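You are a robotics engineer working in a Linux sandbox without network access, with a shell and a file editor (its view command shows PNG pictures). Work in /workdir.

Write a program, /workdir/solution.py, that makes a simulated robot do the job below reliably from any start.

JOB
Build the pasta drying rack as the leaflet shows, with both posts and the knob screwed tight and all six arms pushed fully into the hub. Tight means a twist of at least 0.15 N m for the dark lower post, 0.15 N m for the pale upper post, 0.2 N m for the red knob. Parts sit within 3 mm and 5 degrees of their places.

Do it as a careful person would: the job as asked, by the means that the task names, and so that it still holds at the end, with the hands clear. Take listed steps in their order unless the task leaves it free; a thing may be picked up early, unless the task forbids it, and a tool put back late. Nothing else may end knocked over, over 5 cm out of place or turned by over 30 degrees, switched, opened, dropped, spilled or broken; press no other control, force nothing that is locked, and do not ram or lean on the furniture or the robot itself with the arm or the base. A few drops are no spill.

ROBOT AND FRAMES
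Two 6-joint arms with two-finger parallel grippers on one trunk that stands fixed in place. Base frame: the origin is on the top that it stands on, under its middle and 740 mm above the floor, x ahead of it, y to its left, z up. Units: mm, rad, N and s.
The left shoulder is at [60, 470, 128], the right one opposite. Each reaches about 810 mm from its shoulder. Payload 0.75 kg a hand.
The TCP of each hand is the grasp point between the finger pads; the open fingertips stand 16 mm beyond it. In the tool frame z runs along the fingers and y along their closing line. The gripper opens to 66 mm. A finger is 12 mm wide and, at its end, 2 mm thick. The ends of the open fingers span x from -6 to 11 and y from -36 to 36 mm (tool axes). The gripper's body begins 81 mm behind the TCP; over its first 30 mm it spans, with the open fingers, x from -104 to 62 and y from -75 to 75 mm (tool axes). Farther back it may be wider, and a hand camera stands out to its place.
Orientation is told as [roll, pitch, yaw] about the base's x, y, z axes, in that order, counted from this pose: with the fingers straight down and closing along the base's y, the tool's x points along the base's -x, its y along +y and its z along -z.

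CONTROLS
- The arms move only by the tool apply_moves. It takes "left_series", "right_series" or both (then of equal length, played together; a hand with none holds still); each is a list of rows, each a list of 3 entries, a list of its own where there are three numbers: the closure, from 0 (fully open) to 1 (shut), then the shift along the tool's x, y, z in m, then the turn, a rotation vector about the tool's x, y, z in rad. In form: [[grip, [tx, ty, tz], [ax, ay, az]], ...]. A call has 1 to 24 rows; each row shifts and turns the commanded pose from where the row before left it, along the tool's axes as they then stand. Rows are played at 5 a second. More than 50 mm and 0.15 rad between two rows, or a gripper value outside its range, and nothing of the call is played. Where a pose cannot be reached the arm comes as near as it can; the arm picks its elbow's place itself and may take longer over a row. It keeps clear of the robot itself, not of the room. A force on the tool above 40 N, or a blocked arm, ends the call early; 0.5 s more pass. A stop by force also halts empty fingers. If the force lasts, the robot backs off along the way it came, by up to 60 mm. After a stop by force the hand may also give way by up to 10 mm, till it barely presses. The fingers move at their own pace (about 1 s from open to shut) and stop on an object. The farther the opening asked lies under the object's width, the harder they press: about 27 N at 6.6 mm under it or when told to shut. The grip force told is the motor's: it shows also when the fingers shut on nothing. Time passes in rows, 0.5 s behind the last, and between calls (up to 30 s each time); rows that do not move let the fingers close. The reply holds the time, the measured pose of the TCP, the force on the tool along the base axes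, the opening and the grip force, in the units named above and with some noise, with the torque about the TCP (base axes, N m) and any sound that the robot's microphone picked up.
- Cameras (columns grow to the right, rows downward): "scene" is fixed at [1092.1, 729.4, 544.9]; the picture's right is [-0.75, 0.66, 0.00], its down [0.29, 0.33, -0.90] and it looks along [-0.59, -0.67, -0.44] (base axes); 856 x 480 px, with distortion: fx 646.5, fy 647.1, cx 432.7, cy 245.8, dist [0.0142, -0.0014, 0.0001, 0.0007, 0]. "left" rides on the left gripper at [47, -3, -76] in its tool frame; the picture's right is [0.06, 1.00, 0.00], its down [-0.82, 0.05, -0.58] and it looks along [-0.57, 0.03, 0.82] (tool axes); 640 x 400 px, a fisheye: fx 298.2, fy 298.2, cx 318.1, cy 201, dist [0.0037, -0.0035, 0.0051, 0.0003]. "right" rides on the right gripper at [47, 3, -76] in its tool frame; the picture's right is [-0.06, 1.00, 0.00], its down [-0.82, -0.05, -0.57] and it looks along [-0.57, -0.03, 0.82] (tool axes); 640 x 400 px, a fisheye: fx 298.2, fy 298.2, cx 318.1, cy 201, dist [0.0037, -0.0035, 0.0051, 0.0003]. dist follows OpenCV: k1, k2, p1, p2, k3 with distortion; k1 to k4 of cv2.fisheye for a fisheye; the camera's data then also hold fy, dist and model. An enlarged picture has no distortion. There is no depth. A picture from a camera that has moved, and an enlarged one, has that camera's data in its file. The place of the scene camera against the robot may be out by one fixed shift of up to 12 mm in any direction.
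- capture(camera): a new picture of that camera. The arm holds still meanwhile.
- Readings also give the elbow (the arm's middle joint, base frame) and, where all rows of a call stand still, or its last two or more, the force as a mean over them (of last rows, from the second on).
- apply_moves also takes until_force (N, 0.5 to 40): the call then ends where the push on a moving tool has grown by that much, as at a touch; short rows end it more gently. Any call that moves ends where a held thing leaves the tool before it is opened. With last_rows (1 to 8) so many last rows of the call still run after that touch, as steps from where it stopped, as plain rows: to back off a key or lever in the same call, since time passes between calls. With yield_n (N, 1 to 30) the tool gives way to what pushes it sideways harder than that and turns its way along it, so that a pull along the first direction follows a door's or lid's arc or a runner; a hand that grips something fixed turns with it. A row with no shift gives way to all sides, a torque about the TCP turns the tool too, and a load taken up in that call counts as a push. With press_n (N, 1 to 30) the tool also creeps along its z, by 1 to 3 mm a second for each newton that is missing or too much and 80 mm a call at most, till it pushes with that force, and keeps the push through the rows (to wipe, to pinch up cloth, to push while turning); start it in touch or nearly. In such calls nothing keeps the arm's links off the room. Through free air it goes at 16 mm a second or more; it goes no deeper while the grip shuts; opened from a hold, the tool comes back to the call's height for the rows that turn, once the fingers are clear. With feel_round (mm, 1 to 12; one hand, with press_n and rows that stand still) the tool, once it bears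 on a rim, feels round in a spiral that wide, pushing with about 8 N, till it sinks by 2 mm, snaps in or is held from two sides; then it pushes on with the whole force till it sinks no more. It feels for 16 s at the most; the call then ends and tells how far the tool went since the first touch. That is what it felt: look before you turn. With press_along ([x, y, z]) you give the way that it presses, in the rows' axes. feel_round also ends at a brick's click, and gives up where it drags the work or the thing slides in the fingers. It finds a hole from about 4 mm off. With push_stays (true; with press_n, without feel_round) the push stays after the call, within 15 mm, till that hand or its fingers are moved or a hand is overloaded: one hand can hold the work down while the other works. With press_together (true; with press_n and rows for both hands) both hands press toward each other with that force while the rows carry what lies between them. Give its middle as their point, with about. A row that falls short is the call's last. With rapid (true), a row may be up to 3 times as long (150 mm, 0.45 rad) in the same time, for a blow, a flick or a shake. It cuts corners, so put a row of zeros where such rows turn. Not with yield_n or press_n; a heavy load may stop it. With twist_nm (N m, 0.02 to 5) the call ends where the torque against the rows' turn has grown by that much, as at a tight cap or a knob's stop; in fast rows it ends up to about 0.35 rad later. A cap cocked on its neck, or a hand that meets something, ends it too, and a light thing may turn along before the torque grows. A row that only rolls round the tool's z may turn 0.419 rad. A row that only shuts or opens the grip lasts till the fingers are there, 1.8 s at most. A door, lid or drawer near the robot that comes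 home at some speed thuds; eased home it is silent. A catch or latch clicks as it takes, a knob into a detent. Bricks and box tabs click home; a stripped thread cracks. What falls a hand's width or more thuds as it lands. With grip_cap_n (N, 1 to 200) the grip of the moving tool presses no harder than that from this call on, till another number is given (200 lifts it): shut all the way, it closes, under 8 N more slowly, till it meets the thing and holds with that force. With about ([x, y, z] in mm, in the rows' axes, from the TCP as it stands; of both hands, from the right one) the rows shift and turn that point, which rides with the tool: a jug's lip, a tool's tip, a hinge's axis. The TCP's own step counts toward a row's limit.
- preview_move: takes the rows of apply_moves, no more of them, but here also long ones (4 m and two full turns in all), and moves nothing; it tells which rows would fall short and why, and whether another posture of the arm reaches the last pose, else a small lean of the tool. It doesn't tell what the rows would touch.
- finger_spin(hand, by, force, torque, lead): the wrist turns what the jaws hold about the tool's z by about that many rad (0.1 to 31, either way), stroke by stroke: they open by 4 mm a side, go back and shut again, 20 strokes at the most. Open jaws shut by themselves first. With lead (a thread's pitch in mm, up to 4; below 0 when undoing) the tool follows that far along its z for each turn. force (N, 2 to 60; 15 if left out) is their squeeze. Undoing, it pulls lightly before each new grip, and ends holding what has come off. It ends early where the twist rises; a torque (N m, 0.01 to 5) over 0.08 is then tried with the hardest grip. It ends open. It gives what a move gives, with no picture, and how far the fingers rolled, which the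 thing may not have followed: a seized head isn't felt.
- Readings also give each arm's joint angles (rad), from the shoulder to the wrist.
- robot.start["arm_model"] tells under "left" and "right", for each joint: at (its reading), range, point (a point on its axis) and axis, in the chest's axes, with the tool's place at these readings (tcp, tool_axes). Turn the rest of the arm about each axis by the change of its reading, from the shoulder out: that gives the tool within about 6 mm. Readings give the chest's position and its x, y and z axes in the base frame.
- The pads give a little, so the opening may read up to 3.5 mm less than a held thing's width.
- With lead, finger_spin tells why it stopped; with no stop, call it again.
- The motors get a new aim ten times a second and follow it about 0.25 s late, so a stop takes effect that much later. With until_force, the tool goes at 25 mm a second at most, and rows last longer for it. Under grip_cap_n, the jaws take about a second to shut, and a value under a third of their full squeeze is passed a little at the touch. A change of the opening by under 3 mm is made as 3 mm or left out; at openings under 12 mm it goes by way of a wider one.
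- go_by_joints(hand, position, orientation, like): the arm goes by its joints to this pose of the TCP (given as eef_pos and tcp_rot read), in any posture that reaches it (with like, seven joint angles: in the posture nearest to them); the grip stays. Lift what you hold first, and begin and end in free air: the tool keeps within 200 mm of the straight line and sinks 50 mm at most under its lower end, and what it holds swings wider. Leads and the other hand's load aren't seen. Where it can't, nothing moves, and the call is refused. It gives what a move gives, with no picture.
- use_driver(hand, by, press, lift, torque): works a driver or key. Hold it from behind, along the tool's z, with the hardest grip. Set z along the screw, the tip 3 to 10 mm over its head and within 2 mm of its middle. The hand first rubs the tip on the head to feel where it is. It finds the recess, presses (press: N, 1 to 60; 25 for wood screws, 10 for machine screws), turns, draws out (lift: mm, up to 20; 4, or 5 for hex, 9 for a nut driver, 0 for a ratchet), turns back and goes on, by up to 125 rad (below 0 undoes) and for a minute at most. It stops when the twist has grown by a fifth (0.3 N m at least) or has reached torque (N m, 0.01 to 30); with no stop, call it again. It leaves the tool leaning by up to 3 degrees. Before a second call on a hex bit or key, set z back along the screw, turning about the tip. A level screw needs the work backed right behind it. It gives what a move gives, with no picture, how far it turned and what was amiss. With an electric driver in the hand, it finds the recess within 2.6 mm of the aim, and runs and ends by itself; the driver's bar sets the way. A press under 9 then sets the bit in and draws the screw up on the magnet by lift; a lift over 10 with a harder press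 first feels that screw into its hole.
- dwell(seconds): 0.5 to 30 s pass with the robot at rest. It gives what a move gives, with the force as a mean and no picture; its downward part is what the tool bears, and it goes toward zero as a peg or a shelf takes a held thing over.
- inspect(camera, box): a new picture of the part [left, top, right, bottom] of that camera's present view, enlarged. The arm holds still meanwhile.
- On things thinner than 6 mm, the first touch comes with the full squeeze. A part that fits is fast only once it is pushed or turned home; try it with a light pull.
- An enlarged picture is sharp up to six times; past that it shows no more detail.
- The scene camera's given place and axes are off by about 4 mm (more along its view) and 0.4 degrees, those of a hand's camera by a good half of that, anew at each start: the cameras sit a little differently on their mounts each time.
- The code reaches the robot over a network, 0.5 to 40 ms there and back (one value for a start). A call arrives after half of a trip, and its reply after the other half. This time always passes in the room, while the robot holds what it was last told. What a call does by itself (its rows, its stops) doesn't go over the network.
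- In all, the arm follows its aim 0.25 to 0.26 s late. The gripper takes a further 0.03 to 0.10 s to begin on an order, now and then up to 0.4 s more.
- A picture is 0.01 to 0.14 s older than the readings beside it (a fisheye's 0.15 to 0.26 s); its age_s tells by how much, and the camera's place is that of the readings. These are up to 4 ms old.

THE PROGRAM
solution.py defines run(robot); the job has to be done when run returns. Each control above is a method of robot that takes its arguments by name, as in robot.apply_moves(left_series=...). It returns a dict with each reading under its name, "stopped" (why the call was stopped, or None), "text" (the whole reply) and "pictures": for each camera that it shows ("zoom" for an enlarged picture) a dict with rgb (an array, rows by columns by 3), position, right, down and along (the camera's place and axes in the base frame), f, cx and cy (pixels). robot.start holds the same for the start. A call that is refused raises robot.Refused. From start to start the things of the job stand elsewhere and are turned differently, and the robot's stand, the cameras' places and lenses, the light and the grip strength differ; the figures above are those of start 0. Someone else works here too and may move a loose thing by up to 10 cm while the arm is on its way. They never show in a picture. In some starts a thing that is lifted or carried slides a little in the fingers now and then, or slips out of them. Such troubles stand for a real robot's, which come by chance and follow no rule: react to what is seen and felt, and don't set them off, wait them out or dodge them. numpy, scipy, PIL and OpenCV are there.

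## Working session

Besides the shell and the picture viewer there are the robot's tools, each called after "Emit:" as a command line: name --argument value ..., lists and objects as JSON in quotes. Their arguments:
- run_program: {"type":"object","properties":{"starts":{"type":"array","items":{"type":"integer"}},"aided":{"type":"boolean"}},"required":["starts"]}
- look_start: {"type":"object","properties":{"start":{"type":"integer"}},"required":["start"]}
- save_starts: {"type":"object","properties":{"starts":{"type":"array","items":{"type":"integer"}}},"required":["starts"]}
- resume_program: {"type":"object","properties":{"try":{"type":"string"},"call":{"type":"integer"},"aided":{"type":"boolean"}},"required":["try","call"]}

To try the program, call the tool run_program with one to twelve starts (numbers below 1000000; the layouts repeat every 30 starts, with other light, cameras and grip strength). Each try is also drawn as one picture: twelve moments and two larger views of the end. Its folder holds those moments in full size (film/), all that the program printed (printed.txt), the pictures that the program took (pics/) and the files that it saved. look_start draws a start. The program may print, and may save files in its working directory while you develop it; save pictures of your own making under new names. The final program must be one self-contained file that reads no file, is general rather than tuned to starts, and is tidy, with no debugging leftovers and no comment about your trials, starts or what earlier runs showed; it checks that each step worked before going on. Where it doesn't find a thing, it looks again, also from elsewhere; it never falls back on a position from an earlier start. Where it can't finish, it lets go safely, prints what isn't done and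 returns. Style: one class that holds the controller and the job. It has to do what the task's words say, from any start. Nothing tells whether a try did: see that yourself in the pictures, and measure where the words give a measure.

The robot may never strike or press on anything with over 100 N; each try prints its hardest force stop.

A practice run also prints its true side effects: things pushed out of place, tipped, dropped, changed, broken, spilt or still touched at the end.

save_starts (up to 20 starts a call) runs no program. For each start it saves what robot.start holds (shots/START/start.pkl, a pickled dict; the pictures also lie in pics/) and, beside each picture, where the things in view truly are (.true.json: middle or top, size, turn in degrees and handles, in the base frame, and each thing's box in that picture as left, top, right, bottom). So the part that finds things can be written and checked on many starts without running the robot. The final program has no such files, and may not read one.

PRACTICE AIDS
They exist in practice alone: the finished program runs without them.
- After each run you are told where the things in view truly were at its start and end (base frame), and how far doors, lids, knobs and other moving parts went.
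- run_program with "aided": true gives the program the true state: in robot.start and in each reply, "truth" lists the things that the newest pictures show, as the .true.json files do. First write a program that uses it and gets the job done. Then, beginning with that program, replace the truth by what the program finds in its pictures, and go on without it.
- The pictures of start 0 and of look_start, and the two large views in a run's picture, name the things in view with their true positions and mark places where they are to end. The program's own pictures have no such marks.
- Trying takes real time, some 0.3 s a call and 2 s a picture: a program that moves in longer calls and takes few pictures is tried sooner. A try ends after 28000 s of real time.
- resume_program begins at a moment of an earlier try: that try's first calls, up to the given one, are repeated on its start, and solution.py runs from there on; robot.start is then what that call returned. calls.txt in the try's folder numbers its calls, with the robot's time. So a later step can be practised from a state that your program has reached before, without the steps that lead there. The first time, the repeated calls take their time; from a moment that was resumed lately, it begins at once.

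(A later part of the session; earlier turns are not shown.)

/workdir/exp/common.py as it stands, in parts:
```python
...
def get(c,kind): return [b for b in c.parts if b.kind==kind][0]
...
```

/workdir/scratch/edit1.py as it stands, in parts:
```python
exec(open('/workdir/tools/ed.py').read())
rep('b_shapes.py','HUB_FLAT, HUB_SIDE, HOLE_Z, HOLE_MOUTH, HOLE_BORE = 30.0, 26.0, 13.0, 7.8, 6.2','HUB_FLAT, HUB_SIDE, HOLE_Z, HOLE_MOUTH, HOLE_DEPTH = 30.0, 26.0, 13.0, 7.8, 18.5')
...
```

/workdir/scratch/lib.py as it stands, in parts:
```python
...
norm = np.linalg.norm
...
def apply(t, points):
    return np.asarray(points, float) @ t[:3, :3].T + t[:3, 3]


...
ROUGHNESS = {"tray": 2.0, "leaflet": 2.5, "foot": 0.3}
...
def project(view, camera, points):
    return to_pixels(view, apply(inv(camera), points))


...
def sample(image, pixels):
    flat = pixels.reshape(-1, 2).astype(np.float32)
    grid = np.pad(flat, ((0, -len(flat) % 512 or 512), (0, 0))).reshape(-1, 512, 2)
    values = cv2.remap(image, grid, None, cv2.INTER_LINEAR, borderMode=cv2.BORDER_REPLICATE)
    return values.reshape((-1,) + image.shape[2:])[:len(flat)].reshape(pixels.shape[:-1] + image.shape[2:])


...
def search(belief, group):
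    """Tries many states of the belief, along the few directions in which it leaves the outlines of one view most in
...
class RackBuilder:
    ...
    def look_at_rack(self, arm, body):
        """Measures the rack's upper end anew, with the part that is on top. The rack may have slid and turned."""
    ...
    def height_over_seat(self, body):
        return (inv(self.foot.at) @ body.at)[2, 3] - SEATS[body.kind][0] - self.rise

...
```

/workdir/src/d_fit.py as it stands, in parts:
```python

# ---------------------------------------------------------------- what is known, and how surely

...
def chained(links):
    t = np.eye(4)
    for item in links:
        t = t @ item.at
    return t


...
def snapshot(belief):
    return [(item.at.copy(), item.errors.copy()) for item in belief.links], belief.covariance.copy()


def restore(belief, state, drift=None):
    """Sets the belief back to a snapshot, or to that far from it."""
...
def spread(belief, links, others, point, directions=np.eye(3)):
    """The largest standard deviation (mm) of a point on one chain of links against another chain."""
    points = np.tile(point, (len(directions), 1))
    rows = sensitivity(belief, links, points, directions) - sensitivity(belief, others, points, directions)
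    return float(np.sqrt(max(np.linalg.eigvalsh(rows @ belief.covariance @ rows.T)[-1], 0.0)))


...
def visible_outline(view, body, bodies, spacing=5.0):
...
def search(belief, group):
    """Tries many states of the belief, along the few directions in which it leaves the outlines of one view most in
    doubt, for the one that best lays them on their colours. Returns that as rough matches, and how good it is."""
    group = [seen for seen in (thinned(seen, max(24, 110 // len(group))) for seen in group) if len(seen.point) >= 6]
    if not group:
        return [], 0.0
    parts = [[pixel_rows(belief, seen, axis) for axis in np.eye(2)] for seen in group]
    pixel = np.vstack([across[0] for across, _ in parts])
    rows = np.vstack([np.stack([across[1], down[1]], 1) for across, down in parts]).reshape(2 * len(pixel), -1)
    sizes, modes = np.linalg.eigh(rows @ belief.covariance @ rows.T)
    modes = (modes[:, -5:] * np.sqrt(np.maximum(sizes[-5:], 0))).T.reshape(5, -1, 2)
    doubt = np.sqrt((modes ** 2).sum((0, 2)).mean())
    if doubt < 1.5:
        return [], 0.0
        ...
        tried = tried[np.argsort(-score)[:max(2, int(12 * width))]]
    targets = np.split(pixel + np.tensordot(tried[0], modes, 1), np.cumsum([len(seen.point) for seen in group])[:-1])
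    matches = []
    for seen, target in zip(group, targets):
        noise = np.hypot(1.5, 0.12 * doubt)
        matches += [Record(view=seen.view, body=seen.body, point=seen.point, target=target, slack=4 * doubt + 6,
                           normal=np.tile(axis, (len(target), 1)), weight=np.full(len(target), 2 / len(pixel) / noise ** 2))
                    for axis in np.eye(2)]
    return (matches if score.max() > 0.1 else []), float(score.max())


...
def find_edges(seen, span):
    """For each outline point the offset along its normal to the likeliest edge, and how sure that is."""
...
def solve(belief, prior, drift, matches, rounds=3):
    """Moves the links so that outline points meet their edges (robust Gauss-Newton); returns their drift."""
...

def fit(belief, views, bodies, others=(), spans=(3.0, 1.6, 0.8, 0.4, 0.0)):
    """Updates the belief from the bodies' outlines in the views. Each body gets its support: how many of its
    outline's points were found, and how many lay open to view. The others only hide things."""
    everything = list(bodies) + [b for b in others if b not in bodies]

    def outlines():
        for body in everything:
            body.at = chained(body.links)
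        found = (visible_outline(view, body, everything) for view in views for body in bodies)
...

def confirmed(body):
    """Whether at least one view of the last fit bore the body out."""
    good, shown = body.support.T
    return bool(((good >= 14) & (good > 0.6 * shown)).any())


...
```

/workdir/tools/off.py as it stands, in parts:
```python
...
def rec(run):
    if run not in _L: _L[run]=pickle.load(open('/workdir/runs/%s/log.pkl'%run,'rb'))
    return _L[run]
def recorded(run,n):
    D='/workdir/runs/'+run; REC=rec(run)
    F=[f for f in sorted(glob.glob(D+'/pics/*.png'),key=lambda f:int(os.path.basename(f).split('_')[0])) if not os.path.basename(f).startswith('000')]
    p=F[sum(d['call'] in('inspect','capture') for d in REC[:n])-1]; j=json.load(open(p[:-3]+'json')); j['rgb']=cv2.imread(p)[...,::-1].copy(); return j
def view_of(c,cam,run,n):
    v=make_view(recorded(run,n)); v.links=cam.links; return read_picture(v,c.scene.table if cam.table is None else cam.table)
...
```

```bash
cd /workdir; grep -v "  look" runs/029_start38/log.txt | sed -n '/stroke/,/DONE knob/p' | cut -c1-220 | grep -v "^\[[0-9]*\]   end" | head -70; sed -n '/^def measure/,$p' runs/029_start38/solution.py | head -16 | cut -c1-260
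```

```text
[98] stroke right 21 16.00
[102] held False [1.  0.1 0.5] [288.72 517.07 254.5 ]
[112] gap 0.52 2.81 [395.8    0.37  -0.32] [-0.15  0.22] [-0.02 -0.07]
[119] gap 0.52 3.79 [395.95  -0.08  -0.27] [0.   0.23] [ 0.03 -0.12]
[125] gap 0.52 3.81 [395.94  -0.13  -0.25] [-0.12  0.11] [-0.03 -0.1 ]
[135] gap 0.52 2.06 [395.42   0.2   -0.33] [-0.12  0.17] [ 0.   -0.08]
[143] gap 0.52 0.49 [395.8   -0.05  -0.33] [-0.25  0.21] [ 0.05 -0.1 ]
[147] gap 0.31 2.01 [395.89  -0.25  -0.34] [-0.22  0.19] [ 0.02 -0.04]
[153] gap 0.52 0.98 [396.25  -2.14  -0.4 ] [-0.23  0.24] [ 0.01 -0.08]
[162] gap 0.31 0.78 [395.93  -1.8   -0.46] [-0.22  0.21] [ 0.04 -0.11]
[185] twist dark grip 22 free [ 0.07  0.07  0.02  0.05 -0.  ] diff [-0.06 -0.04  0.05  0.04  0.05] mean 0.01
[188] CHECKPOINT dark 188
[188] DONE dark 0.78 [([397.0, -1.0, 82.0], 88.0, 0, [25.0, 138.0])] None
[193] grasp pale ('left', np.float64(1.1), np.int64(12), np.float64(36.0), 55, array([93.93, -0.  , 70.67]), array([ 0.56,  0.  , -0.83]))
[209] witness 1 [-102.78 -180.47   72.36]
[223] hover [  0.02   0.59 140.93] [ 0.17 -0.04]
[227] down [ -0.19  -0.2  130.56] [ 0.13 -0.27] [ 5.6 -2.2  6.2]
[232] sits True 5.73 [-0.1  -0.04] [-0.07 -0.03]
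[234] stroke right 19 40.00
[244] held True [-6.9  7.3  9.3] [411.55  56.56  37.85]
[262] gap 1.41 4.36 [396.02  -2.48  -0.62] [-0.06 -0.03] [-0.08 -0.17]
[274] gap 1.41 3.02 [395.75  -2.4   -0.63] [-0.07 -0.03] [-0.07 -0.17]
[291] gap 1.41 1.84 [396.12  -2.76  -0.62] [-0.06 -0.03] [-0.06 -0.18]
[308] gap 0.94 0.71 [396.15  -2.88  -0.63] [-0.06 -0.03] [-0.07 -0.17]
[313] gap 0.31 0.45 [395.73  -2.27  -0.63] [-0.07 -0.03] [-0.09 -0.2 ]
[318] gap 0.31 0.08 [395.81  -2.37  -0.63] [-0.07 -0.03] [-0.07 -0.23]
[322] gap 0.31 -0.34 [395.65  -3.7   -0.64] [-0.07 -0.03] [ 0.   -0.23]
[326] gap 0.31 -0.43 [395.5   -5.19  -0.64] [-0.07 -0.04] [-0.01 -0.2 ]
[330] gap 0.31 -0.33 [396.03  -6.83  -0.64] [-0.07 -0.04] [-0.01 -0.2 ]
[346] twist pale grip 23 free [0.15 0.13 0.14 0.02 0.01] diff [0.08 0.37 0.37 0.39 0.46] mean 0.33
[351] CHECKPOINT pale 351
[351] DONE pale 0.45 [([398.0, -8.0, 193.0], 154.0, 0, [124.0, 261.0])] None
[356] grasp hub ('right', np.float64(1.2), np.int64(30), np.float64(54.0), 35, array([-16.21,  -0.  ,  38.44]), array([ 0.57, -0.  , -0.82]))
[372] witness 1 [ 24.52 206.51  71.61]
[386] hover [ -0.39   0.4  264.82] [0.05 0.03]
[391] down [ -0.05   0.2  215.39] [ 0.04 -0.34] [ 8.2 15.4  9.9]
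[396] sits True 0.89 [-0.01  0.07] [-0.11 -0.15]
[400] CHECKPOINT hub 400
[400] DONE hub 1.34 [([398.0, -7.0, 232.0], 160.0, 0, [214.0, 250.0])] None
[405] grasp knob ('left', np.float64(1.1), np.int64(34), np.float64(58.0), 45, array([19.26,  0.  , 16.26]), array([-0.7 , -0.  , -0.71]))
[423] witness 1 [-207.82 -230.95  112.92]
[439] hover [  0.32  -0.31 266.34] [-0.02  0.3 ]
[443] down [  0.02   0.14 259.03] [-0.26 -0.18] [ 3.5 -4.7  1.2]
[448] sits True 7.71 [-0.21  0.32] [-0.24 -0.11]
[451] stroke right 19 56.00
[459] held True [-5.5  7.1 14.1] [413.46  49.99  38.05]
[473] gap 1.41 6.26 [398.25  -9.22  -0.68] [-0.13  0.31] [-0.02 -0.23]
[484] gap 1.41 4.90 [399.09  -9.41  -0.67] [-0.15  0.29] [ 0.06 -0.3 ]
[495] gap 1.41 3.51 [399.6   -9.23  -0.66] [-0.22  0.29] [ 0.1  -0.24]
[509] gap 1.41 2.07 [400.35  -9.42  -0.67] [-0.27  0.31] [ 0.21 -0.29]
[518] gap 0.94 1.09 [400.21  -9.62  -0.68] [-0.24  0.43] [ 0.23 -0.32]
[522] gap 0.31 0.80 [400.21  -9.83  -0.66] [-0.17  0.49] [ 0.23 -0.35]
[526] gap 0.31 0.48 [400.16  -9.9   -0.66] [-0.15  0.53] [ 0.22 -0.4 ]
[530] gap 0.31 0.19 [400.9  -10.13  -0.65] [-0.19  0.31] [ 0.27 -0.38]
[534] gap 0.31 0.19 [401.5  -10.46  -0.65] [-0.22  0.21] [ 0.3  -0.38]
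[538] gap 0.31 0.14 [401.94 -10.95  -0.66] [-0.23  0.19] [ 0.31 -0.35]
[555] twist knob grip 22 free [0.22 0.17 0.17 0.1  0.06] diff [0.18 0.2  0.25 0.27 0.41] mean 0.26
[559] CHECKPOINT knob 559
[559] DONE knob 1.48 [([401.0, -10.0, 267.0], 149.0, 0, [250.0, 283.0])] None
def measure(c,arm,poses,width,body):
    if not MEASURE: return ''
    out=[]; Q=c.solved(arm,poses)
    for shut in (False,True):
        c.slide(arm,poses[0],6.0,2.2); T=[]
        if shut: c.set_fingers(arm,0.0)
        for k in range(2,len(Q),2):
            if c.play([(arm,c.paced(arm,arm.aim,[Q[j]+arm.lead+np.sign(Q[j]-Q[j-1])*FRICTION_BAND for j in (k-1,k)],45.0))]): break
            T.append(arm.torque[2]+np.cross((arm.joints.at-body.at)[:3,3],arm.force)[2]/1000)
        grip=arm.squeeze; arm.asked=width+24; c.glide([(arm,list(Q[k::-1]))],20.0); out.append(T)
    n=min(map(len,out)); d=np.array(out[1][:n])-out[0][:n]
    return 'grip %.0f free %s diff %s mean %.2f'%(grip,np.array(out[0]),d,d.mean())

def main(robot):
    global OVERLAY,MEASURE
    c=RackBuilder(robot); n=start_number(robot); say('start',n); OVERLAY=MEASURE=True
```

```bash
cd /workdir; sed -n '/^\[98\] stroke/,/^\[185\] twist/p' runs/029_start38/log.txt | grep look | cut -c1-200; python3 -c "
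import cv2,numpy as np
ims=[cv2.imread('runs/029_start38/look_%04d.jpg'%n) for n in (143,147)]
w=max(i.shape[1] for i in ims); ims=[np.pad(i,((0,0),(0,w-i.shape[1]),(0,0))) for i in ims]
cv2.imwrite('scratch/v.jpg',np.vstack(ims))"; grep -h "^\[[0-9]*\] held" runs/029*/log.txt | awk '{print $3}' | sort | uniq -c; for r in runs/029_*; do echo -n "$r: "; sed -n '/stroke/,/DONE dark/{/ gap /p;/DONE dark/q}' $r/log.txt | awk '{printf "%s ",$4}'; grep -a "DONE dark" $r/log.txt | grep -o "\[2[0-9.]*, 13[0-9.]*\]"; done
```

```text
[102]   look 0.3s foot+[[101/101]/[0/0]][ 0.1 -0.7  0. ] dark+[[220/246]/[145/157]][ 0.1 -0.7  0. ] tool 0.2 3.0
[104]   look 0.4s foot+[[97/102]/[0/0]][-0.6  0.7 -0.1] dark+[[159/227]/[143/156]][-0.6  0.8 -0.1] tool 0.0 4.6
[112]   look 0.2s foot+[[67/109]/[0/0]][-0.5  0.4 -0.1] dark+[[207/233]/[116/139]][-0.5  0.6 -2.7] tool 0.1 2.8
[119]   look 0.2s foot+[[61/94]/[0/0]][ 0.1 -0.4  0. ] dark+[[174/222]/[124/143]][ 0.3 -0.4  1. ] tool 0.0 3.8
[125]   look 0.2s foot+[[93/93]/[0/0]][-0. -0.  0.] dark+[[233/249]/[139/157]][-0.1 -0.2  0. ] tool 0.0 0.6
[135]   look 0.2s foot+[[109/113]/[0/0]][-0.5  0.3 -0.1] dark+[[209/231]/[108/132]][-0.5  0.4 -1.8] tool 0.0 2.0
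[143]   look 0.2s foot+[[105/106]/[0/0]][ 0.4 -0.3  0. ] dark+[[162/222]/[109/135]][ 0.2 -0.2 -1.6] tool 0.0 1.7
[147]   look 0.2s foot+[[100/100]/[0/0]][ 0.1 -0.2 -0. ] dark+[[201/239]/[111/139]][ 0.1 -0.2  1.5] tool 0.0 2.2
[153]   look 0.2s foot+[[101/103]/[0/0]][ 0.4 -1.9 -0.1] dark+[[208/242]/[117/141]][ 0.3 -1.8 -1.1] tool 0.0 1.3
[162]   look 0.3s foot+[[101/102]/[0/0]][-0.3  0.3 -0.1] dark+[[207/235]/[115/140]][-0.3  0.3 -0.3] tool 0.0 1.1
     10 False
     24 True
runs/029_start38: 2.81 3.79 3.81 2.06 0.49 2.01 0.98 0.78 [25.0, 138.0]
runs/029_start60: 5.21 4.82 4.48 4.03 3.66 3.19 2.58 2.48 1.99 1.56 1.11 0.89 0.70 0.76 [24.0, 137.0]
runs/029_start61: 4.83 4.44 3.92 3.45 3.00 2.59 2.12 1.77 1.30 0.92 0.65 0.29 0.02 0.03 0.06 [24.0, 137.0]
runs/029_start63: 5.15 4.52 4.30 3.88 3.38 3.01 2.55 2.18 1.57 1.31 0.96 0.61 0.40 0.42 0.50 [24.0, 137.0]
runs/029_start64: 5.13 4.71 4.30 3.86 3.52 3.04 2.67 2.21 1.82 1.42 0.98 0.68 0.54 0.55 [24.0, 137.0]
runs/029_start66: 5.15 4.74 4.27 3.85 3.43 3.02 2.56 2.07 1.65 1.32 0.85 0.64 0.41 0.67 [24.0, 137.0]
runs/029_start67: runs/029_start69: 5.03 4.65 4.22 3.59 3.10 2.63 2.07 1.55 1.01 0.73 0.81 0.89 [24.0, 137.0]
runs/029_start72: 5.00 4.49 3.95 3.58 3.04 2.55 2.00 1.67 1.21 0.88 0.54 0.44 0.46 [24.0, 137.0]
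runs/029_start73: 4.26 2.89 1.44 1.03 0.79 0.79 0.60 [24.0, 137.0]
runs/029_start75: 4.36 3.16 2.50 1.34 0.95 0.61 0.54 0.53 [24.0, 137.0]
runs/029_start78: 5.03 4.40 3.98 3.38 2.89 2.21 1.81 1.23 0.97 0.62 0.37 0.63 [24.0, 137.0]
```

View /workdir/scratch/v.jpg

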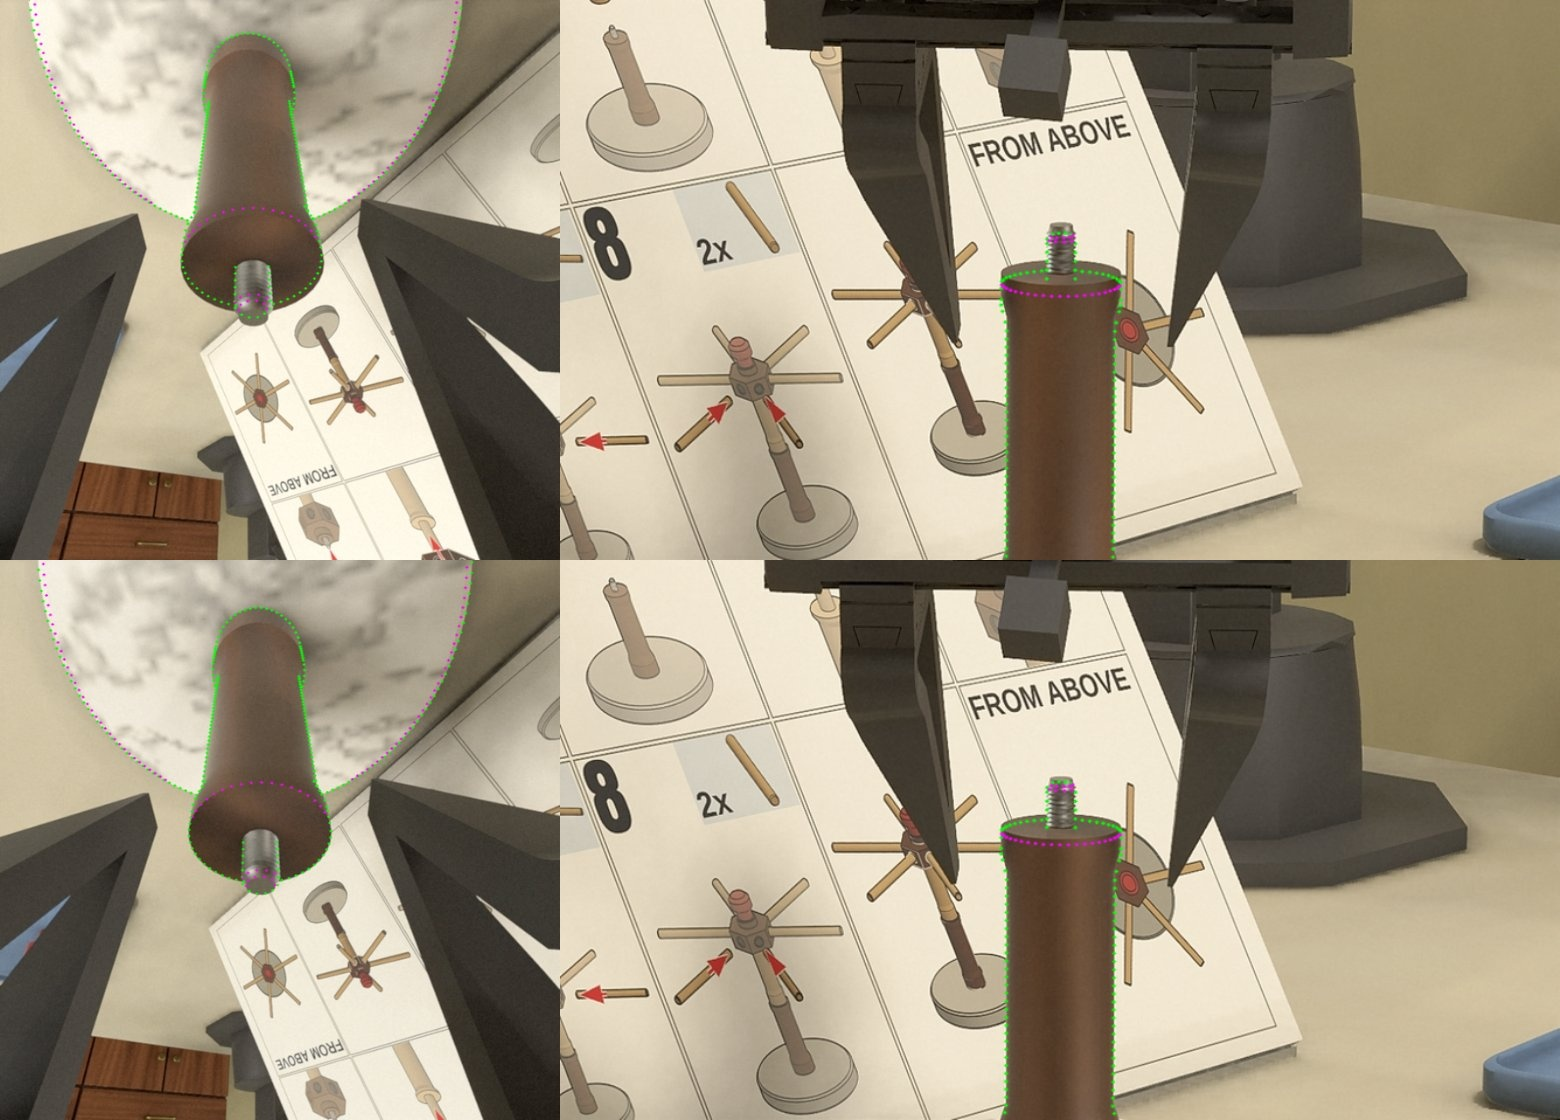

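```bash
cd /workdir; cat > scratch/t47.py <<'E'
import re,glob,numpy as np
for D in sorted(glob.glob('/workdir/runs/02[89]_start*')):
    L=open(D+'/log.txt').read().split('\n'); out={}; kind=None; hand=None
    for l in L:
        m=re.search(r'\] stroke (\w+) \d+ (\d+)',l)
        if m: hand=m.group(1); kind=len(out); out[kind]=[hand[0]+m.group(2),[]]
        if 'DONE' in l: hand=None
        m=re.search(r'look .*tool (\S+) (\S+)$',l)
        if m and hand: out[kind][1].append(float(m.group(1+(hand=='right'))))
    print(D[14:],*['%s %.1f'%(h,np.median(v)) for h,v in out.values() if v])
E
python3 scratch/t47.py; grep -a "look" runs/029_start38/log.txt | sed -n 1,40p | cut -c1-170
```

```text
028_start30 r24 1.3 r40 1.1 r56 0.3
028_start34 l16 1.1 l40 1.1 l40 0.2 l56 0.4
028_start36 l32 1.9 r48 1.2 r48 0.6
028_start37 l16 1.1 l40 1.2 l56 0.6
028_start38 l16 0.6 l24 1.4 l40 0.8
028_start41 l16 0.3 l24 0.7 l40 0.7
028_start42 l24 0.6 l48 1.0 l48 0.8
028_start43 l24 0.3 l24 0.4 l24 0.2 l48 0.5
028_start45 r0 0.6 r8 1.3 r0 0.8 r0 0.5 r0 0.9 r0 1.4
028_start46 l16 1.3 l24 3.2 l56 2.2
028_start48 l16 1.0 l40 0.5 l48 0.4
028_start49 r32 1.7 r40 0.9 r48 0.4
029_start38 r16 2.1 r40 1.7 r56 0.6
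029_start60 r32 0.9 r32 2.0 r48 0.9
029_start61 r16 1.0 r32 0.7 r48 0.7
029_start63 r16 1.5 r24 0.8 r48 0.6
029_start64 l24 0.8 l40 0.6 l48 1.4
029_start66 r24 0.5 r16 1.0 r24 1.0
029_start67
029_start69 l16 0.8 l24 0.5 l48 0.3
029_start72 l24 0.8 l40 0.8 l56 0.7
029_start73 l40 0.4 l40 0.3 l40 0.4
029_start75 r0 0.2 r0 0.2 r0 0.5 r24 1.6
029_start78 r16 1.0 r32 0.8 r48 0.5
[2]   look 0.1s finger+[[40/40]][0. 0. 0.] finger+[[39/39]][0. 0. 0.] tool 0.0 0.0
[5]   look 0.1s finger+[[39/42]][0. 0. 0.] finger+[[43/44]][0. 0. 0.] tool 0.0 0.0
[12]   look 0.1s tray+[[79/81]][-0.7 -5.   0. ] tool 8.6 0.0
[14]   look 0.1s tray+[[66/66]][ 0.8 -7.8  0.1] foot+[[91/107]][-0.2 -4.  -0.1] tool 4.5 0.0
[14]   look 1.7s arm+[[51/53]/[100/102]/[88/89]/[0/0]][ 1.4 -1.7  0.1] arm+[[54/58]/[95/103]/[85/90]/[0/0]][ 1.5 -1.6 -0. ] arm+[[52/54]/[100/107]/[57/62]/[0/0]][ 1.8 -1.
[16]   look 1.1s 6 of 7 tool 2.0 0.0
[19]   look 1.4s 5 of 8 tool 0.7 0.0
[22]   look 0.3s tray+[[74/74]][-0.   0.2 -0. ] tool 0.3 7.1
[24]   look 1.0s tray+[[81/81]] foot+[[54/58]] hub+[[82/84]] knob-[[8/9]] pale-[[6/8]] tool 0.2 5.2
[24]   look 2.0s arm+[[59/62]/[0/0]/[91/99]/[89/92]][1.2 0.6 0.3] arm+[[56/60]/[0/0]/[122/130]/[94/99]][1.5 0.3 0.3] arm+[[39/41]/[0/0]/[129/134]/[102/104]][1.7 0.2 0.3] 
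[26]   look 1.4s 5 of 12 tool 0.3 2.3
[29]   look 0.6s 4 of 12 tool 0.1 1.3
[31]   look 0.3s foot+[[214/223]][0.3 0.2 0. ] tool 0.0 0.4
[33]   look 0.1s foot+[[122/133]][-0.1  0.7 -0. ] tool 0.8 0.1
[39]   look 0.3s foot+[[80/86]][ 0.1 -0.1 -0. ] tool 0.1 0.0
[50]   look 0.3s foot+[[116/119]/[234/242]][-3.5  5.5 -0.1] tool 0.8 0.1
[53]   look 0.1s foot+[[232/240]][ 0.1 -0.2 -0. ] tool 0.6 0.0
[54]   look 0.1s foot+[[228/236]][-0.  0. -0.] tool 0.0 0.0
[57]   look 0.1s tray+[[0/0]/[54/55]/[138/142]][0.4 0.4 0. ] tool 0.0 0.0
[57]   look 0.1s tray+[[114/136]/[75/98]/[33/35]][0.3 0.4 0. ] tool 0.1 0.0
[57]   look 0.1s dark+[[0/0]/[0/0]/[96/96]][-0.1 -0.1 -0. ] tool 0.0 0.0
[57]   look 0.1s pale+[[88/91]/[76/77]/[0/0]][-0.2 -0.3 -0. ] tool 0.1 0.1
[57]   look 0.1s hub+[[0/0]/[147/148]/[117/117]][-0.   0.2  0. ] tool 0.0 0.0
[57]   look 0.1s knob+[[64/70]/[51/56]/[30/30]][-0.1  0.5  0. ] tool 0.1 0.1
[57]   look 0.1s arm+[[101/103]/[89/89]/[0/0]][-0.3 -0.4 -0. ] tool 0.0 0.0
[57]   look 0.1s arm+[[95/103]/[84/91]/[0/0]][-0.1 -0.2 -0. ] tool 0.0 0.0
[57]   look 0.1s arm+[[96/104]/[62/69]/[0/0]][-0.  -0.4 -0. ] tool 0.0 0.0
[57]   look 0.1s arm+[[0/0]/[88/95]/[89/92]][-0.1 -0.6  0.1] tool 0.0 0.0
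[57]   look 0.1s arm+[[0/0]/[118/124]/[94/99]][-0.1 -0.3  0. ] tool 0.0 0.0
[57]   look 0.1s arm+[[0/0]/[126/133]/[97/101]][-0.  -0.2  0. ] tool 0.0 0.0
[58]   look 0.1s dark+[[236/236]][ 0.8 -0.4  0. ] tool 0.0 0.0
[60]   look 0.1s dark+[[215/236]][0.4 2.6 0. ] tool 0.3 2.4
[64]   look 0.2s dark+[[127/127]][-0.1  0.   0. ] tool 0.0 0.1
[69]   look 0.1s dark+[[76/76]/[195/195]][-1.3 -2.5 -0.1] tool 0.4 2.6
[74]   look 0.6s dark+[[76/76]/[103/104]/[118/118]][-0.8  0.8  0.9] foot+[[92/97]/[147/162]/[254/258]][ 0.   0.3 -0. ] tool 0.9 1.5
[81]   look 0.3s dark+[[76/76]/[109/109]/[127/128]][-0.1  0.   0.1] foot+[[98/124]/[143/156]/[248/249]][ 0. -0. -0.] tool 0.2 0.2
[90]   look 0.3s dark+[[76/76]/[123/123]/[136/136]][ 0.1 -0.1 -0.2] foot+[[139/140]/[141/150]/[249/252]][-0.3  0.1  0. ] tool 0.1 0.2
[95]   look 0.4s dark+[[129/164]/[209/233]/[213/220]][-0.2  0.5 -0.1] foot+[[54/60]/[59/60]/[134/139]][-0.1  0.4  0. ] tool 0.2 0.4
[102]   look 0.3s foot+[[101/101]/[0/0]][ 0.1 -0.7  0. ] dark+[[220/246]/[145/157]][ 0.1 -0.7  0. ] tool 0.2 3.0
[104]   look 0.4s foot+[[97/102]/[0/0]][-0.6  0.7 -0.1] dark+[[159/227]/[143/156]][-0.6  0.8 -0.1] tool 0.0 4.6
```

```bash
cd /workdir; grep -v "  look" runs/029_start78/log.txt | grep -B7 -A5 "STOP" | cut -c1-190; echo ---75; grep -v "  look" runs/029_start75/log.txt | grep -B6 -A1 "TROUBLE" | cut -c1-190; echo ---73;  grep -v "  look" runs/029_start73/log.txt | grep -B6  "TROUBLE" | cut -c1-190; for r in runs/029_*; do grep -a "^\[[0-9]*\] END" $r/log.txt | grep -o "r[0-9.]* lat[-0-9.]* z[0-9]*" | tr '\n' ' '; echo; done
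```

```text
[856] push [15. 15.] [6.65 4.06] [14.21 14.13] [28, 20] 
[857] push [15. 15.] [7.86 4.93] [14.21 14.13] [29, 18] 
[858] push [15. 15.] [8.36 5.53] [14.21 14.13] [29, 18] 
[859] push [18. 18.] [10.17 10.5 ] [14.21 14.13] [28, 24] 
[860] push [18. 18.] [12.19 11.52] [14.21 14.13] [28, 27] 
[861] push [18. 18.] [12.78 11.38] [14.21 14.13] [32, 23] 
[862] push [21. 21.] [13.15 10.65] [14.21 14.13] [33, 24] 
[863]   STOP stopped in row 5 (left hand): the force on the tool passed its limit at 40 N (the readings are from after the stop); the commanded pose is now the measured one
[863] push [21. 24.] [12.48 10.82] [14.21 14.13] [39, 26] 
[870] pushed hub [393.  -10.6 214.3] yaw 108.4 depth [18.1 18.3] off80 [-3.   1.7] [1.3 0.9] |F| [4, 4]
[870] CHECKPOINT pair4 870
[870] None
[892] straighten hub [396.1 -12.4 214.1] yaw 43.4 depth [18.4 18.4] off80 [-3.3  3.2] [-3.1  1.6] |F| [5, 6]
--
[1043] push [15. 15.] [11.24  5.34] [11.3  13.87] [26, 13] 
[1044] push [15. 15.] [12.23  7.57] [11.3  13.87] [26, 17] 
[1045] push [15. 15.] [12.5   8.31] [11.3  13.87] [29, 23] 
[1046] push [18. 18.] [12.92  7.93] [11.3  13.87] [31, 23] 
[1047] push [21. 21.] [13.34  7.52] [11.3  13.87] [30, 25] 
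[1048] push [24. 24.] [13.63  7.16] [11.3  13.87] [40, 27] 
[1049] push [24. 27.] [13.93  6.95] [11.3  13.87] [38, 26] 
[1050]   STOP stopped in row 3 (left hand): the force on the tool passed its limit at 40 N (the readings are from after the stop); the commanded pose is now the measured one
[1050] push [24. 30.] [13.33  7.04] [11.3  13.87] [7, 8] 
[1057] pushed hub [396.5 -12.7 214.2] yaw 103.1 depth [18.2 18.2] off80 [-2.3  1.3] [2.7 1.8] |F| [8, 2]
[1057] CHECKPOINT pair6 1057
[1057] None
[1072] straighten hub [396.9 -12.3 214. ] yaw 103.2 depth [18.4 18.4] off80 [-2.2  1.3] [3.  1.7] |F| [6, 7]
---75
[229]   end [-0.38  0.02  0.63] T [0.06 0.02 0.04] F [-4.7 -6.2 -2.6] 28.20
[234] gap 1.09 0.86 [387.54 -76.41   0.34] [-0.02  0.21] [0.02 0.13]
[235]   end [-0.06 -1.32 -4.38] T [-0.06  0.    0.14] F [-4.8 -7.6 -6.8] 25.60
[238] gap 0.31 0.59 [386.52 -76.7    0.35] [-0.02  0.2 ] [0.02 0.14]
[239]   STOP stopped in row 14 (right hand): the held thing left the tool; the commanded pose is now the measured one
[239]   end [ 6.19 -8.29  2.44] T [ 0.23 -0.01  0.06] F [3.  1.5 2. ] 0.00
[239] TROUBLE add_to_rack the fingers have lost the part that they were turning Traceback (most recent call last):
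  File "solution.py", line 2538, in persist
---73
[751] straighten hub [416.1  58.3 214.5] yaw 44.4 depth [18.5 18.4] off80 [-1.9 -1.6] [-3.6 -0.4] |F| [17, 3]
[755] straighten hub [415.7  58.7 214.4] yaw 45.0 depth [18.5 18.4] off80 [-1.4 -1.5] [-3.1 -0.8] |F| [2, 9]
[759] straighten hub [415.5  59.2 214.4] yaw 45.7 depth [18.5 18.4] off80 [-1.4 -1.1] [-2.7 -1.1] |F| [12, 20]
[763] straighten hub [414.3  59.7 214.4] yaw 46.8 depth [18.5 18.4] off80 [-2.  -0.7] [-2.5 -1.1] |F| [20, 11]
[767] straighten hub [412.6  59.9 214.5] yaw 47.6 depth [18.5 18.4] off80 [-2.1 -0.3] [-2.3 -1.2] |F| [19, 3]
[775] let go hub [413.3  62.  214.2] yaw 47.8 depth [18.5 18.5] off80 [-1.  -0.7] [0.8 2. ] |F| [6, 7]
[775] TROUBLE straighten a wooden arm does not stand straight Traceback (most recent call last):
r81.8 lat0.0 z227 r82.8 lat0.2 z226 r82.1 lat-0.1 z227 r82.9 lat0.6 z229 r82.2 lat0.6 z227 r81.6 lat-1.3 z228 
r82.0 lat0.6 z226 r81.3 lat-0.6 z227 r82.0 lat0.0 z227 r81.3 lat-0.7 z227 r81.5 lat0.3 z227 r81.5 lat0.3 z227 
r82.2 lat1.7 z224 r81.4 lat0.5 z224 r82.3 lat1.3 z225 r81.7 lat2.1 z225 r81.6 lat0.5 z230 r91.1 lat0.4 z229 
r82.0 lat0.6 z226 r82.3 lat-0.3 z226 r82.0 lat0.0 z227 r82.0 lat0.0 z227 r81.7 lat1.3 z227 r81.5 lat0.3 z227 
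r81.6 lat1.0 z226 r81.6 lat1.0 z227 r82.3 lat0.1 z226 r82.3 lat0.1 z227 r81.4 lat0.9 z228 r83.2 lat-0.5 z228 
r81.3 lat0.5 z240 r82.5 lat-0.1 z244 r81.5 lat0.7 z239 r82.2 lat0.1 z246 r1011.2 lat415.4 z243 r88.7 lat-6.0 z251 

r82.5 lat-0.1 z225 r81.5 lat-0.3 z226 r82.0 lat-0.0 z226 r82.0 lat-0.0 z227 r81.0 lat-0.4 z226 r82.3 lat0.3 z227 
r81.3 lat-0.6 z226 r81.7 lat1.6 z228 r82.0 lat1.4 z226 r82.0 lat1.4 z227 r81.7 lat1.3 z228 r81.5 lat0.3 z228 
r82.3 lat1.1 z227 r81.3 lat0.8 z227 r82.0 lat1.4 z226 r81.3 lat0.7 z226 r82.0 lat-0.5 z228 r81.5 lat1.7 z228 
r81.5 lat1.1 z226 r81.7 lat0.2 z227 r82.0 lat0.0 z227 r82.0 lat0.0 z227 r81.7 lat-0.2 z227 r81.7 lat-0.2 z228 
r81.6 lat-0.1 z228 r81.9 lat-1.1 z227 r80.7 lat-0.0 z227 r82.8 lat-0.6 z227 r81.0 lat-0.2 z228 r81.8 lat-1.4 z227 
```

```bash
cd /workdir; cp -r src scratch/src_ctx12; (timeout 500 python3 tools/replay.py 029_start38 102 look_at_rack; timeout 500 python3 tools/replay.py 029_start38 140 look_at_rack) 2>&1 | tail -3; cat tools/ed.py; cat > scratch/ed1.py <<'E'
exec(open('/workdir/tools/ed.py').read())
s=open('/workdir/src/d_fit.py').read()
a=s.index('def fit(belief'); b=s.index('def confirmed(')
s=s[:a]+'''def rough_fit(belief, prior, views, bodies, outlines):
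    """The drift from the prior that lays the outlines on their colours: first all of a view together, then each alone."""
    drift, rough = np.zeros(len(belief.covariance)), []
    for together in (True, False, False) if len(bodies) > 1 else (False, False):
        found = outlines()
        groups = [[seen for seen in found if seen.view is view] for view in views] if together else [[s] for s in found]
        fresh = [match for group in groups if group for match in search(belief, group)]
        rough = [old for old in rough if not any(m.view is old.view and m.body is old.body for m in fresh)] + fresh
        if fresh:
            drift = solve(belief, prior, drift, rough)
        for item in (body.links[-1] for body in bodies if together and body.links[-1].belief is belief):
            belief.covariance[item.index, item.index] += prior[1][item.index, item.index]
    return drift


def fine_fit(belief, prior, drift, views, bodies, outlines):
    """Draws the outlines to ever nearer edges. Returns for each body and view how many of the outline's points were
    found and how many lay open to view, and the belief's state."""
    restore(belief, prior, drift)
    for span, least in ((3.0, 6), (1.6, 5), (0.8, 4), (0.4, 3), (0.0, 2)):
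        matches = outlines()
        for seen in matches:
            reach = np.ceil(min(max(span * seen.scale, least), 16.0))
            seen.offset, seen.quality = find_edges(seen, reach)
            seen.target = seen.pixel + seen.normal * seen.offset[:, None]
            noise = np.hypot(0.3, ROUGHNESS.get(seen.body.kind, 0.1) * seen.scale) + 0.25 * (reach - 2)
            seen.slack = max(0.8 * reach, 2.5 * noise)
            seen.weight = seen.quality * min(1.0, 30 / len(seen.pixel)) / noise ** 2
        drift = solve(belief, prior, drift, matches)
    support = np.zeros((len(bodies), len(views), 2))
    for seen in matches:
        pixel = project(seen.view, chained(seen.view.links), apply(chained(seen.body.links), seen.point))
        miss = ((seen.target - pixel) * seen.normal).sum(1)
        good = (seen.quality > 0.3) & (np.abs(miss) < max(1.3, (0.3 + ROUGHNESS.get(seen.body.kind, 0.1)) * seen.scale))
        open_to_view = (sample(seen.view.chance["black"], pixel - 3 * seen.normal) < 0.3) | (seen.body.kind == "finger")
        index = [body is seen.body for body in bodies].index(True), [view is seen.view for view in views].index(True)
        support[index] = good.sum(), ((open_to_view & seen.rim & (seen.material != "steel")) | good).sum()
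    return support, snapshot(belief)


def fit(belief, views, bodies, others=()):
    """Updates the belief from the bodies' outlines in the views, and gives each body its support. The others only hide
    things. Unless the rough fit leads to a near perfect one, the fine fit is also tried from where the bodies were."""
    everything = list(bodies) + [b for b in others if b not in bodies]

    def outlines():
        for body in everything:
            body.at = chained(body.links)
        found = (visible_outline(view, body, everything) for view in views for body in bodies)
        return [seen for seen in found if seen is not None]

    prior = snapshot(belief)
    drift = rough_fit(belief, prior, views, bodies, outlines)
    results = [fine_fit(belief, prior, drift, views, bodies, outlines)]
    if drift.any() and (results[0][0] @ [1, -0.9]).min() < 0:
        results.append(fine_fit(belief, prior, 0 * drift, views, bodies, outlines))
    supports, state = max(results, key=lambda result: (result[0] @ [1, -0.5]).sum())
    restore(belief, state)
    for body in everything:
        body.at = chained(body.links)
    for body, support in zip(bodies, supports):
        body.support = support


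'''+s[b:]
s=s.replace('''def confirmed(body):
    """Whether at least one view of the last fit bore the body out."""
    good, shown = body.support.T
    return bool(((good >= 14) & (good > 0.6 * shown)).any())''','''def confirmed(body, share=0.6, least=14):
    """Whether at least one view of the last fit bore the body out."""
    good, shown = body.support.T
    return bool(((good >= least) & (good > share * shown)).any())''')
s=s.replace('''Returns that as rough matches, and how good it is."""''','''Returns that as rough matches."""''').replace("return [], 0.0","return []").replace("return (matches if score.max() > 0.1 else []), float(score.max())","return matches if score.max() > 0.1 else []")
open('/workdir/src/d_fit.py','w').write(s)
E
python3 scratch/ed1.py; grep -n "search(\|spans\|spread(" src/*.py
```

```text
saved at 102
saved at 141
def rep(f,a,b,n=1):
    p='/workdir/src/'+f; s=open(p).read(); assert s.count(a)>=1,(f,a); assert n==0 or s.count(a)==n,(f,a,s.count(a)); open(p,'w').write(s.replace(a,b))
src/d_fit.py:87:def spread(belief, links, others, point, directions=np.eye(3)):
src/d_fit.py:150:def search(belief, group):
src/d_fit.py:246:        fresh = [match for group in groups if group for match in search(belief, group)]
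```

```bash
cd /workdir; python3 - <<'E'
s=open('/workdir/src/d_fit.py').read(); a=s.index('def spread('); b=s.index('# ------',a); open('/workdir/src/d_fit.py','w').write(s[:a]+s[b:])
E
cat > scratch/t48.py <<'E'
exec(open("/workdir/tools/off.py").read())
for name,n in (('102',103),('140',142)):
    c,a=state('/workdir/scratch/rp_029_start38_%s.pkl'%name); arm,body=a
    vs=[view_of(c,arm.camera,'029_start38',n),view_of(c,c.scene,'029_start38',n+1)]
    c.picture=lambda cam,*x: vs[cam is c.scene]
    print('before',c.height_over_seat(body))
    for k in range(3):
        t=time.time(); p=arm.joints.at[:3,3]; c.look_at_rack(arm,body); print(c.height_over_seat(body),body.support.tolist(),norm(p-arm.joints.at[:3,3]),time.time()-t)
E
python3 scratch/t48.py
```

```text
before 5.45176590033692
5.4687377979408645 [[161.0, 227.0], [143.0, 156.0]] 4.721717474346718 0.27114439010620117
5.4468197436104795 [[205.0, 234.0], [144.0, 157.0]] 1.3814964576285065 0.2673666477203369
5.431942948462421 [[208.0, 235.0], [144.0, 157.0]] 0.14166991289949013 0.27611804008483887
before 2.034449950117125
2.9187127951241365 [[206.0, 240.0], [142.0, 155.0]] 1.6280753312132719 0.29689979553222656
2.778171520188497 [[206.0, 241.0], [140.0, 154.0]] 0.21241768507566935 0.2960011959075928
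2.713378218351842 [[207.0, 241.0], [141.0, 154.0]] 0.11825783706932319 0.30019378662109375
```

```bash
cd /workdir; cat > scratch/t49.py <<'E'
exec(open("/workdir/tools/off.py").read())
R=rec('029_start38')
for d in R[97:113]: print(d['n'],d['call'],d['kw'].get('camera'),d.get('time_s'),d.get('right_eef_pos'),d.get('right_tcp_rot'),d.get('right_opening'))
for n in (101,103,111): j=recorded('029_start38',n); print({k:v for k,v in j.items() if k!='rgb'})
ims=[recorded('029_start38',n)['rgb'][...,::-1] for n in (101,103)]; print([i.shape for i in ims])
cv2.imwrite('/workdir/scratch/v.jpg',np.vstack([cv2.imread('/workdir/runs/029_start38/look_%04d.jpg'%n) for n in (102,104)]))
E
python3 scratch/t49.py
```

```text
98 apply_moves None 178.6 [288.3, -519.4, 256.7] [-0.012, -0.203, 0.007] 47.5
99 apply_moves None 184.4 [398.1, 1.5, 135.2] [0.009, -0.316, 2.204] 55.5
100 apply_moves None 185.7 [397.5, 1.4, 132.1] [0.014, -0.314, 2.204] 55.5
101 inspect right None None None None
102 inspect scene None None None None
103 inspect right None None None None
104 inspect scene None None None None
105 apply_moves None 194.0 [396.9, 2.0, 124.7] [0.011, -0.312, 2.201] 55.5
106 apply_moves None 195.7 [395.7, 3.8, 131.8] [0.0, -0.314, 2.206] 55.5
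107 apply_moves None 201.6 [397.3, 1.2, 126.4] [0.015, -0.248, -0.408] 29.6
108 apply_moves None 202.4 [397.6, 1.5, 126.5] [0.011, -0.246, -0.412] 29.4
109 apply_moves None 208.2 [394.7, 2.9, 135.1] [0.0, -0.316, 2.195] 55.5
110 apply_moves None 209.3 [395.2, 3.0, 132.6] [0.002, -0.316, 2.205] 55.5
111 inspect right None None None None
112 inspect scene None None None None
113 apply_moves None 211.6 [394.4, 3.5, 127.4] [0.006, -0.314, 2.204] 55.5
{'position': [436.2, -53.5, 190.4], 'right': [-0.8348, -0.5497, 0.0293], 'down': [-0.311, 0.515, 0.7988], 'along': [-0.4542, 0.6578, -0.6008], 'f': 427.1, 'cx': 293.6, 'cy': 317.4, 'age_s': 0.209}
{'position': [436.3, -53.3, 192.9], 'right': [-0.8347, -0.5502, 0.0248], 'down': [-0.3137, 0.5119, 0.7997], 'along': [-0.4526, 0.6598, -0.5998], 'f': 424.6, 'cx': 286.4, 'cy': 310.0, 'age_s': 0.225}
{'position': [433.3, -52.4, 190.6], 'right': [-0.8368, -0.547, 0.0181], 'down': [-0.3163, 0.5105, 0.7996], 'along': [-0.4466, 0.6634, -0.6003], 'f': 427.5, 'cx': 302.9, 'cy': 344.2, 'age_s': 0.205}
[(640, 640, 3), (640, 640, 3)]
```

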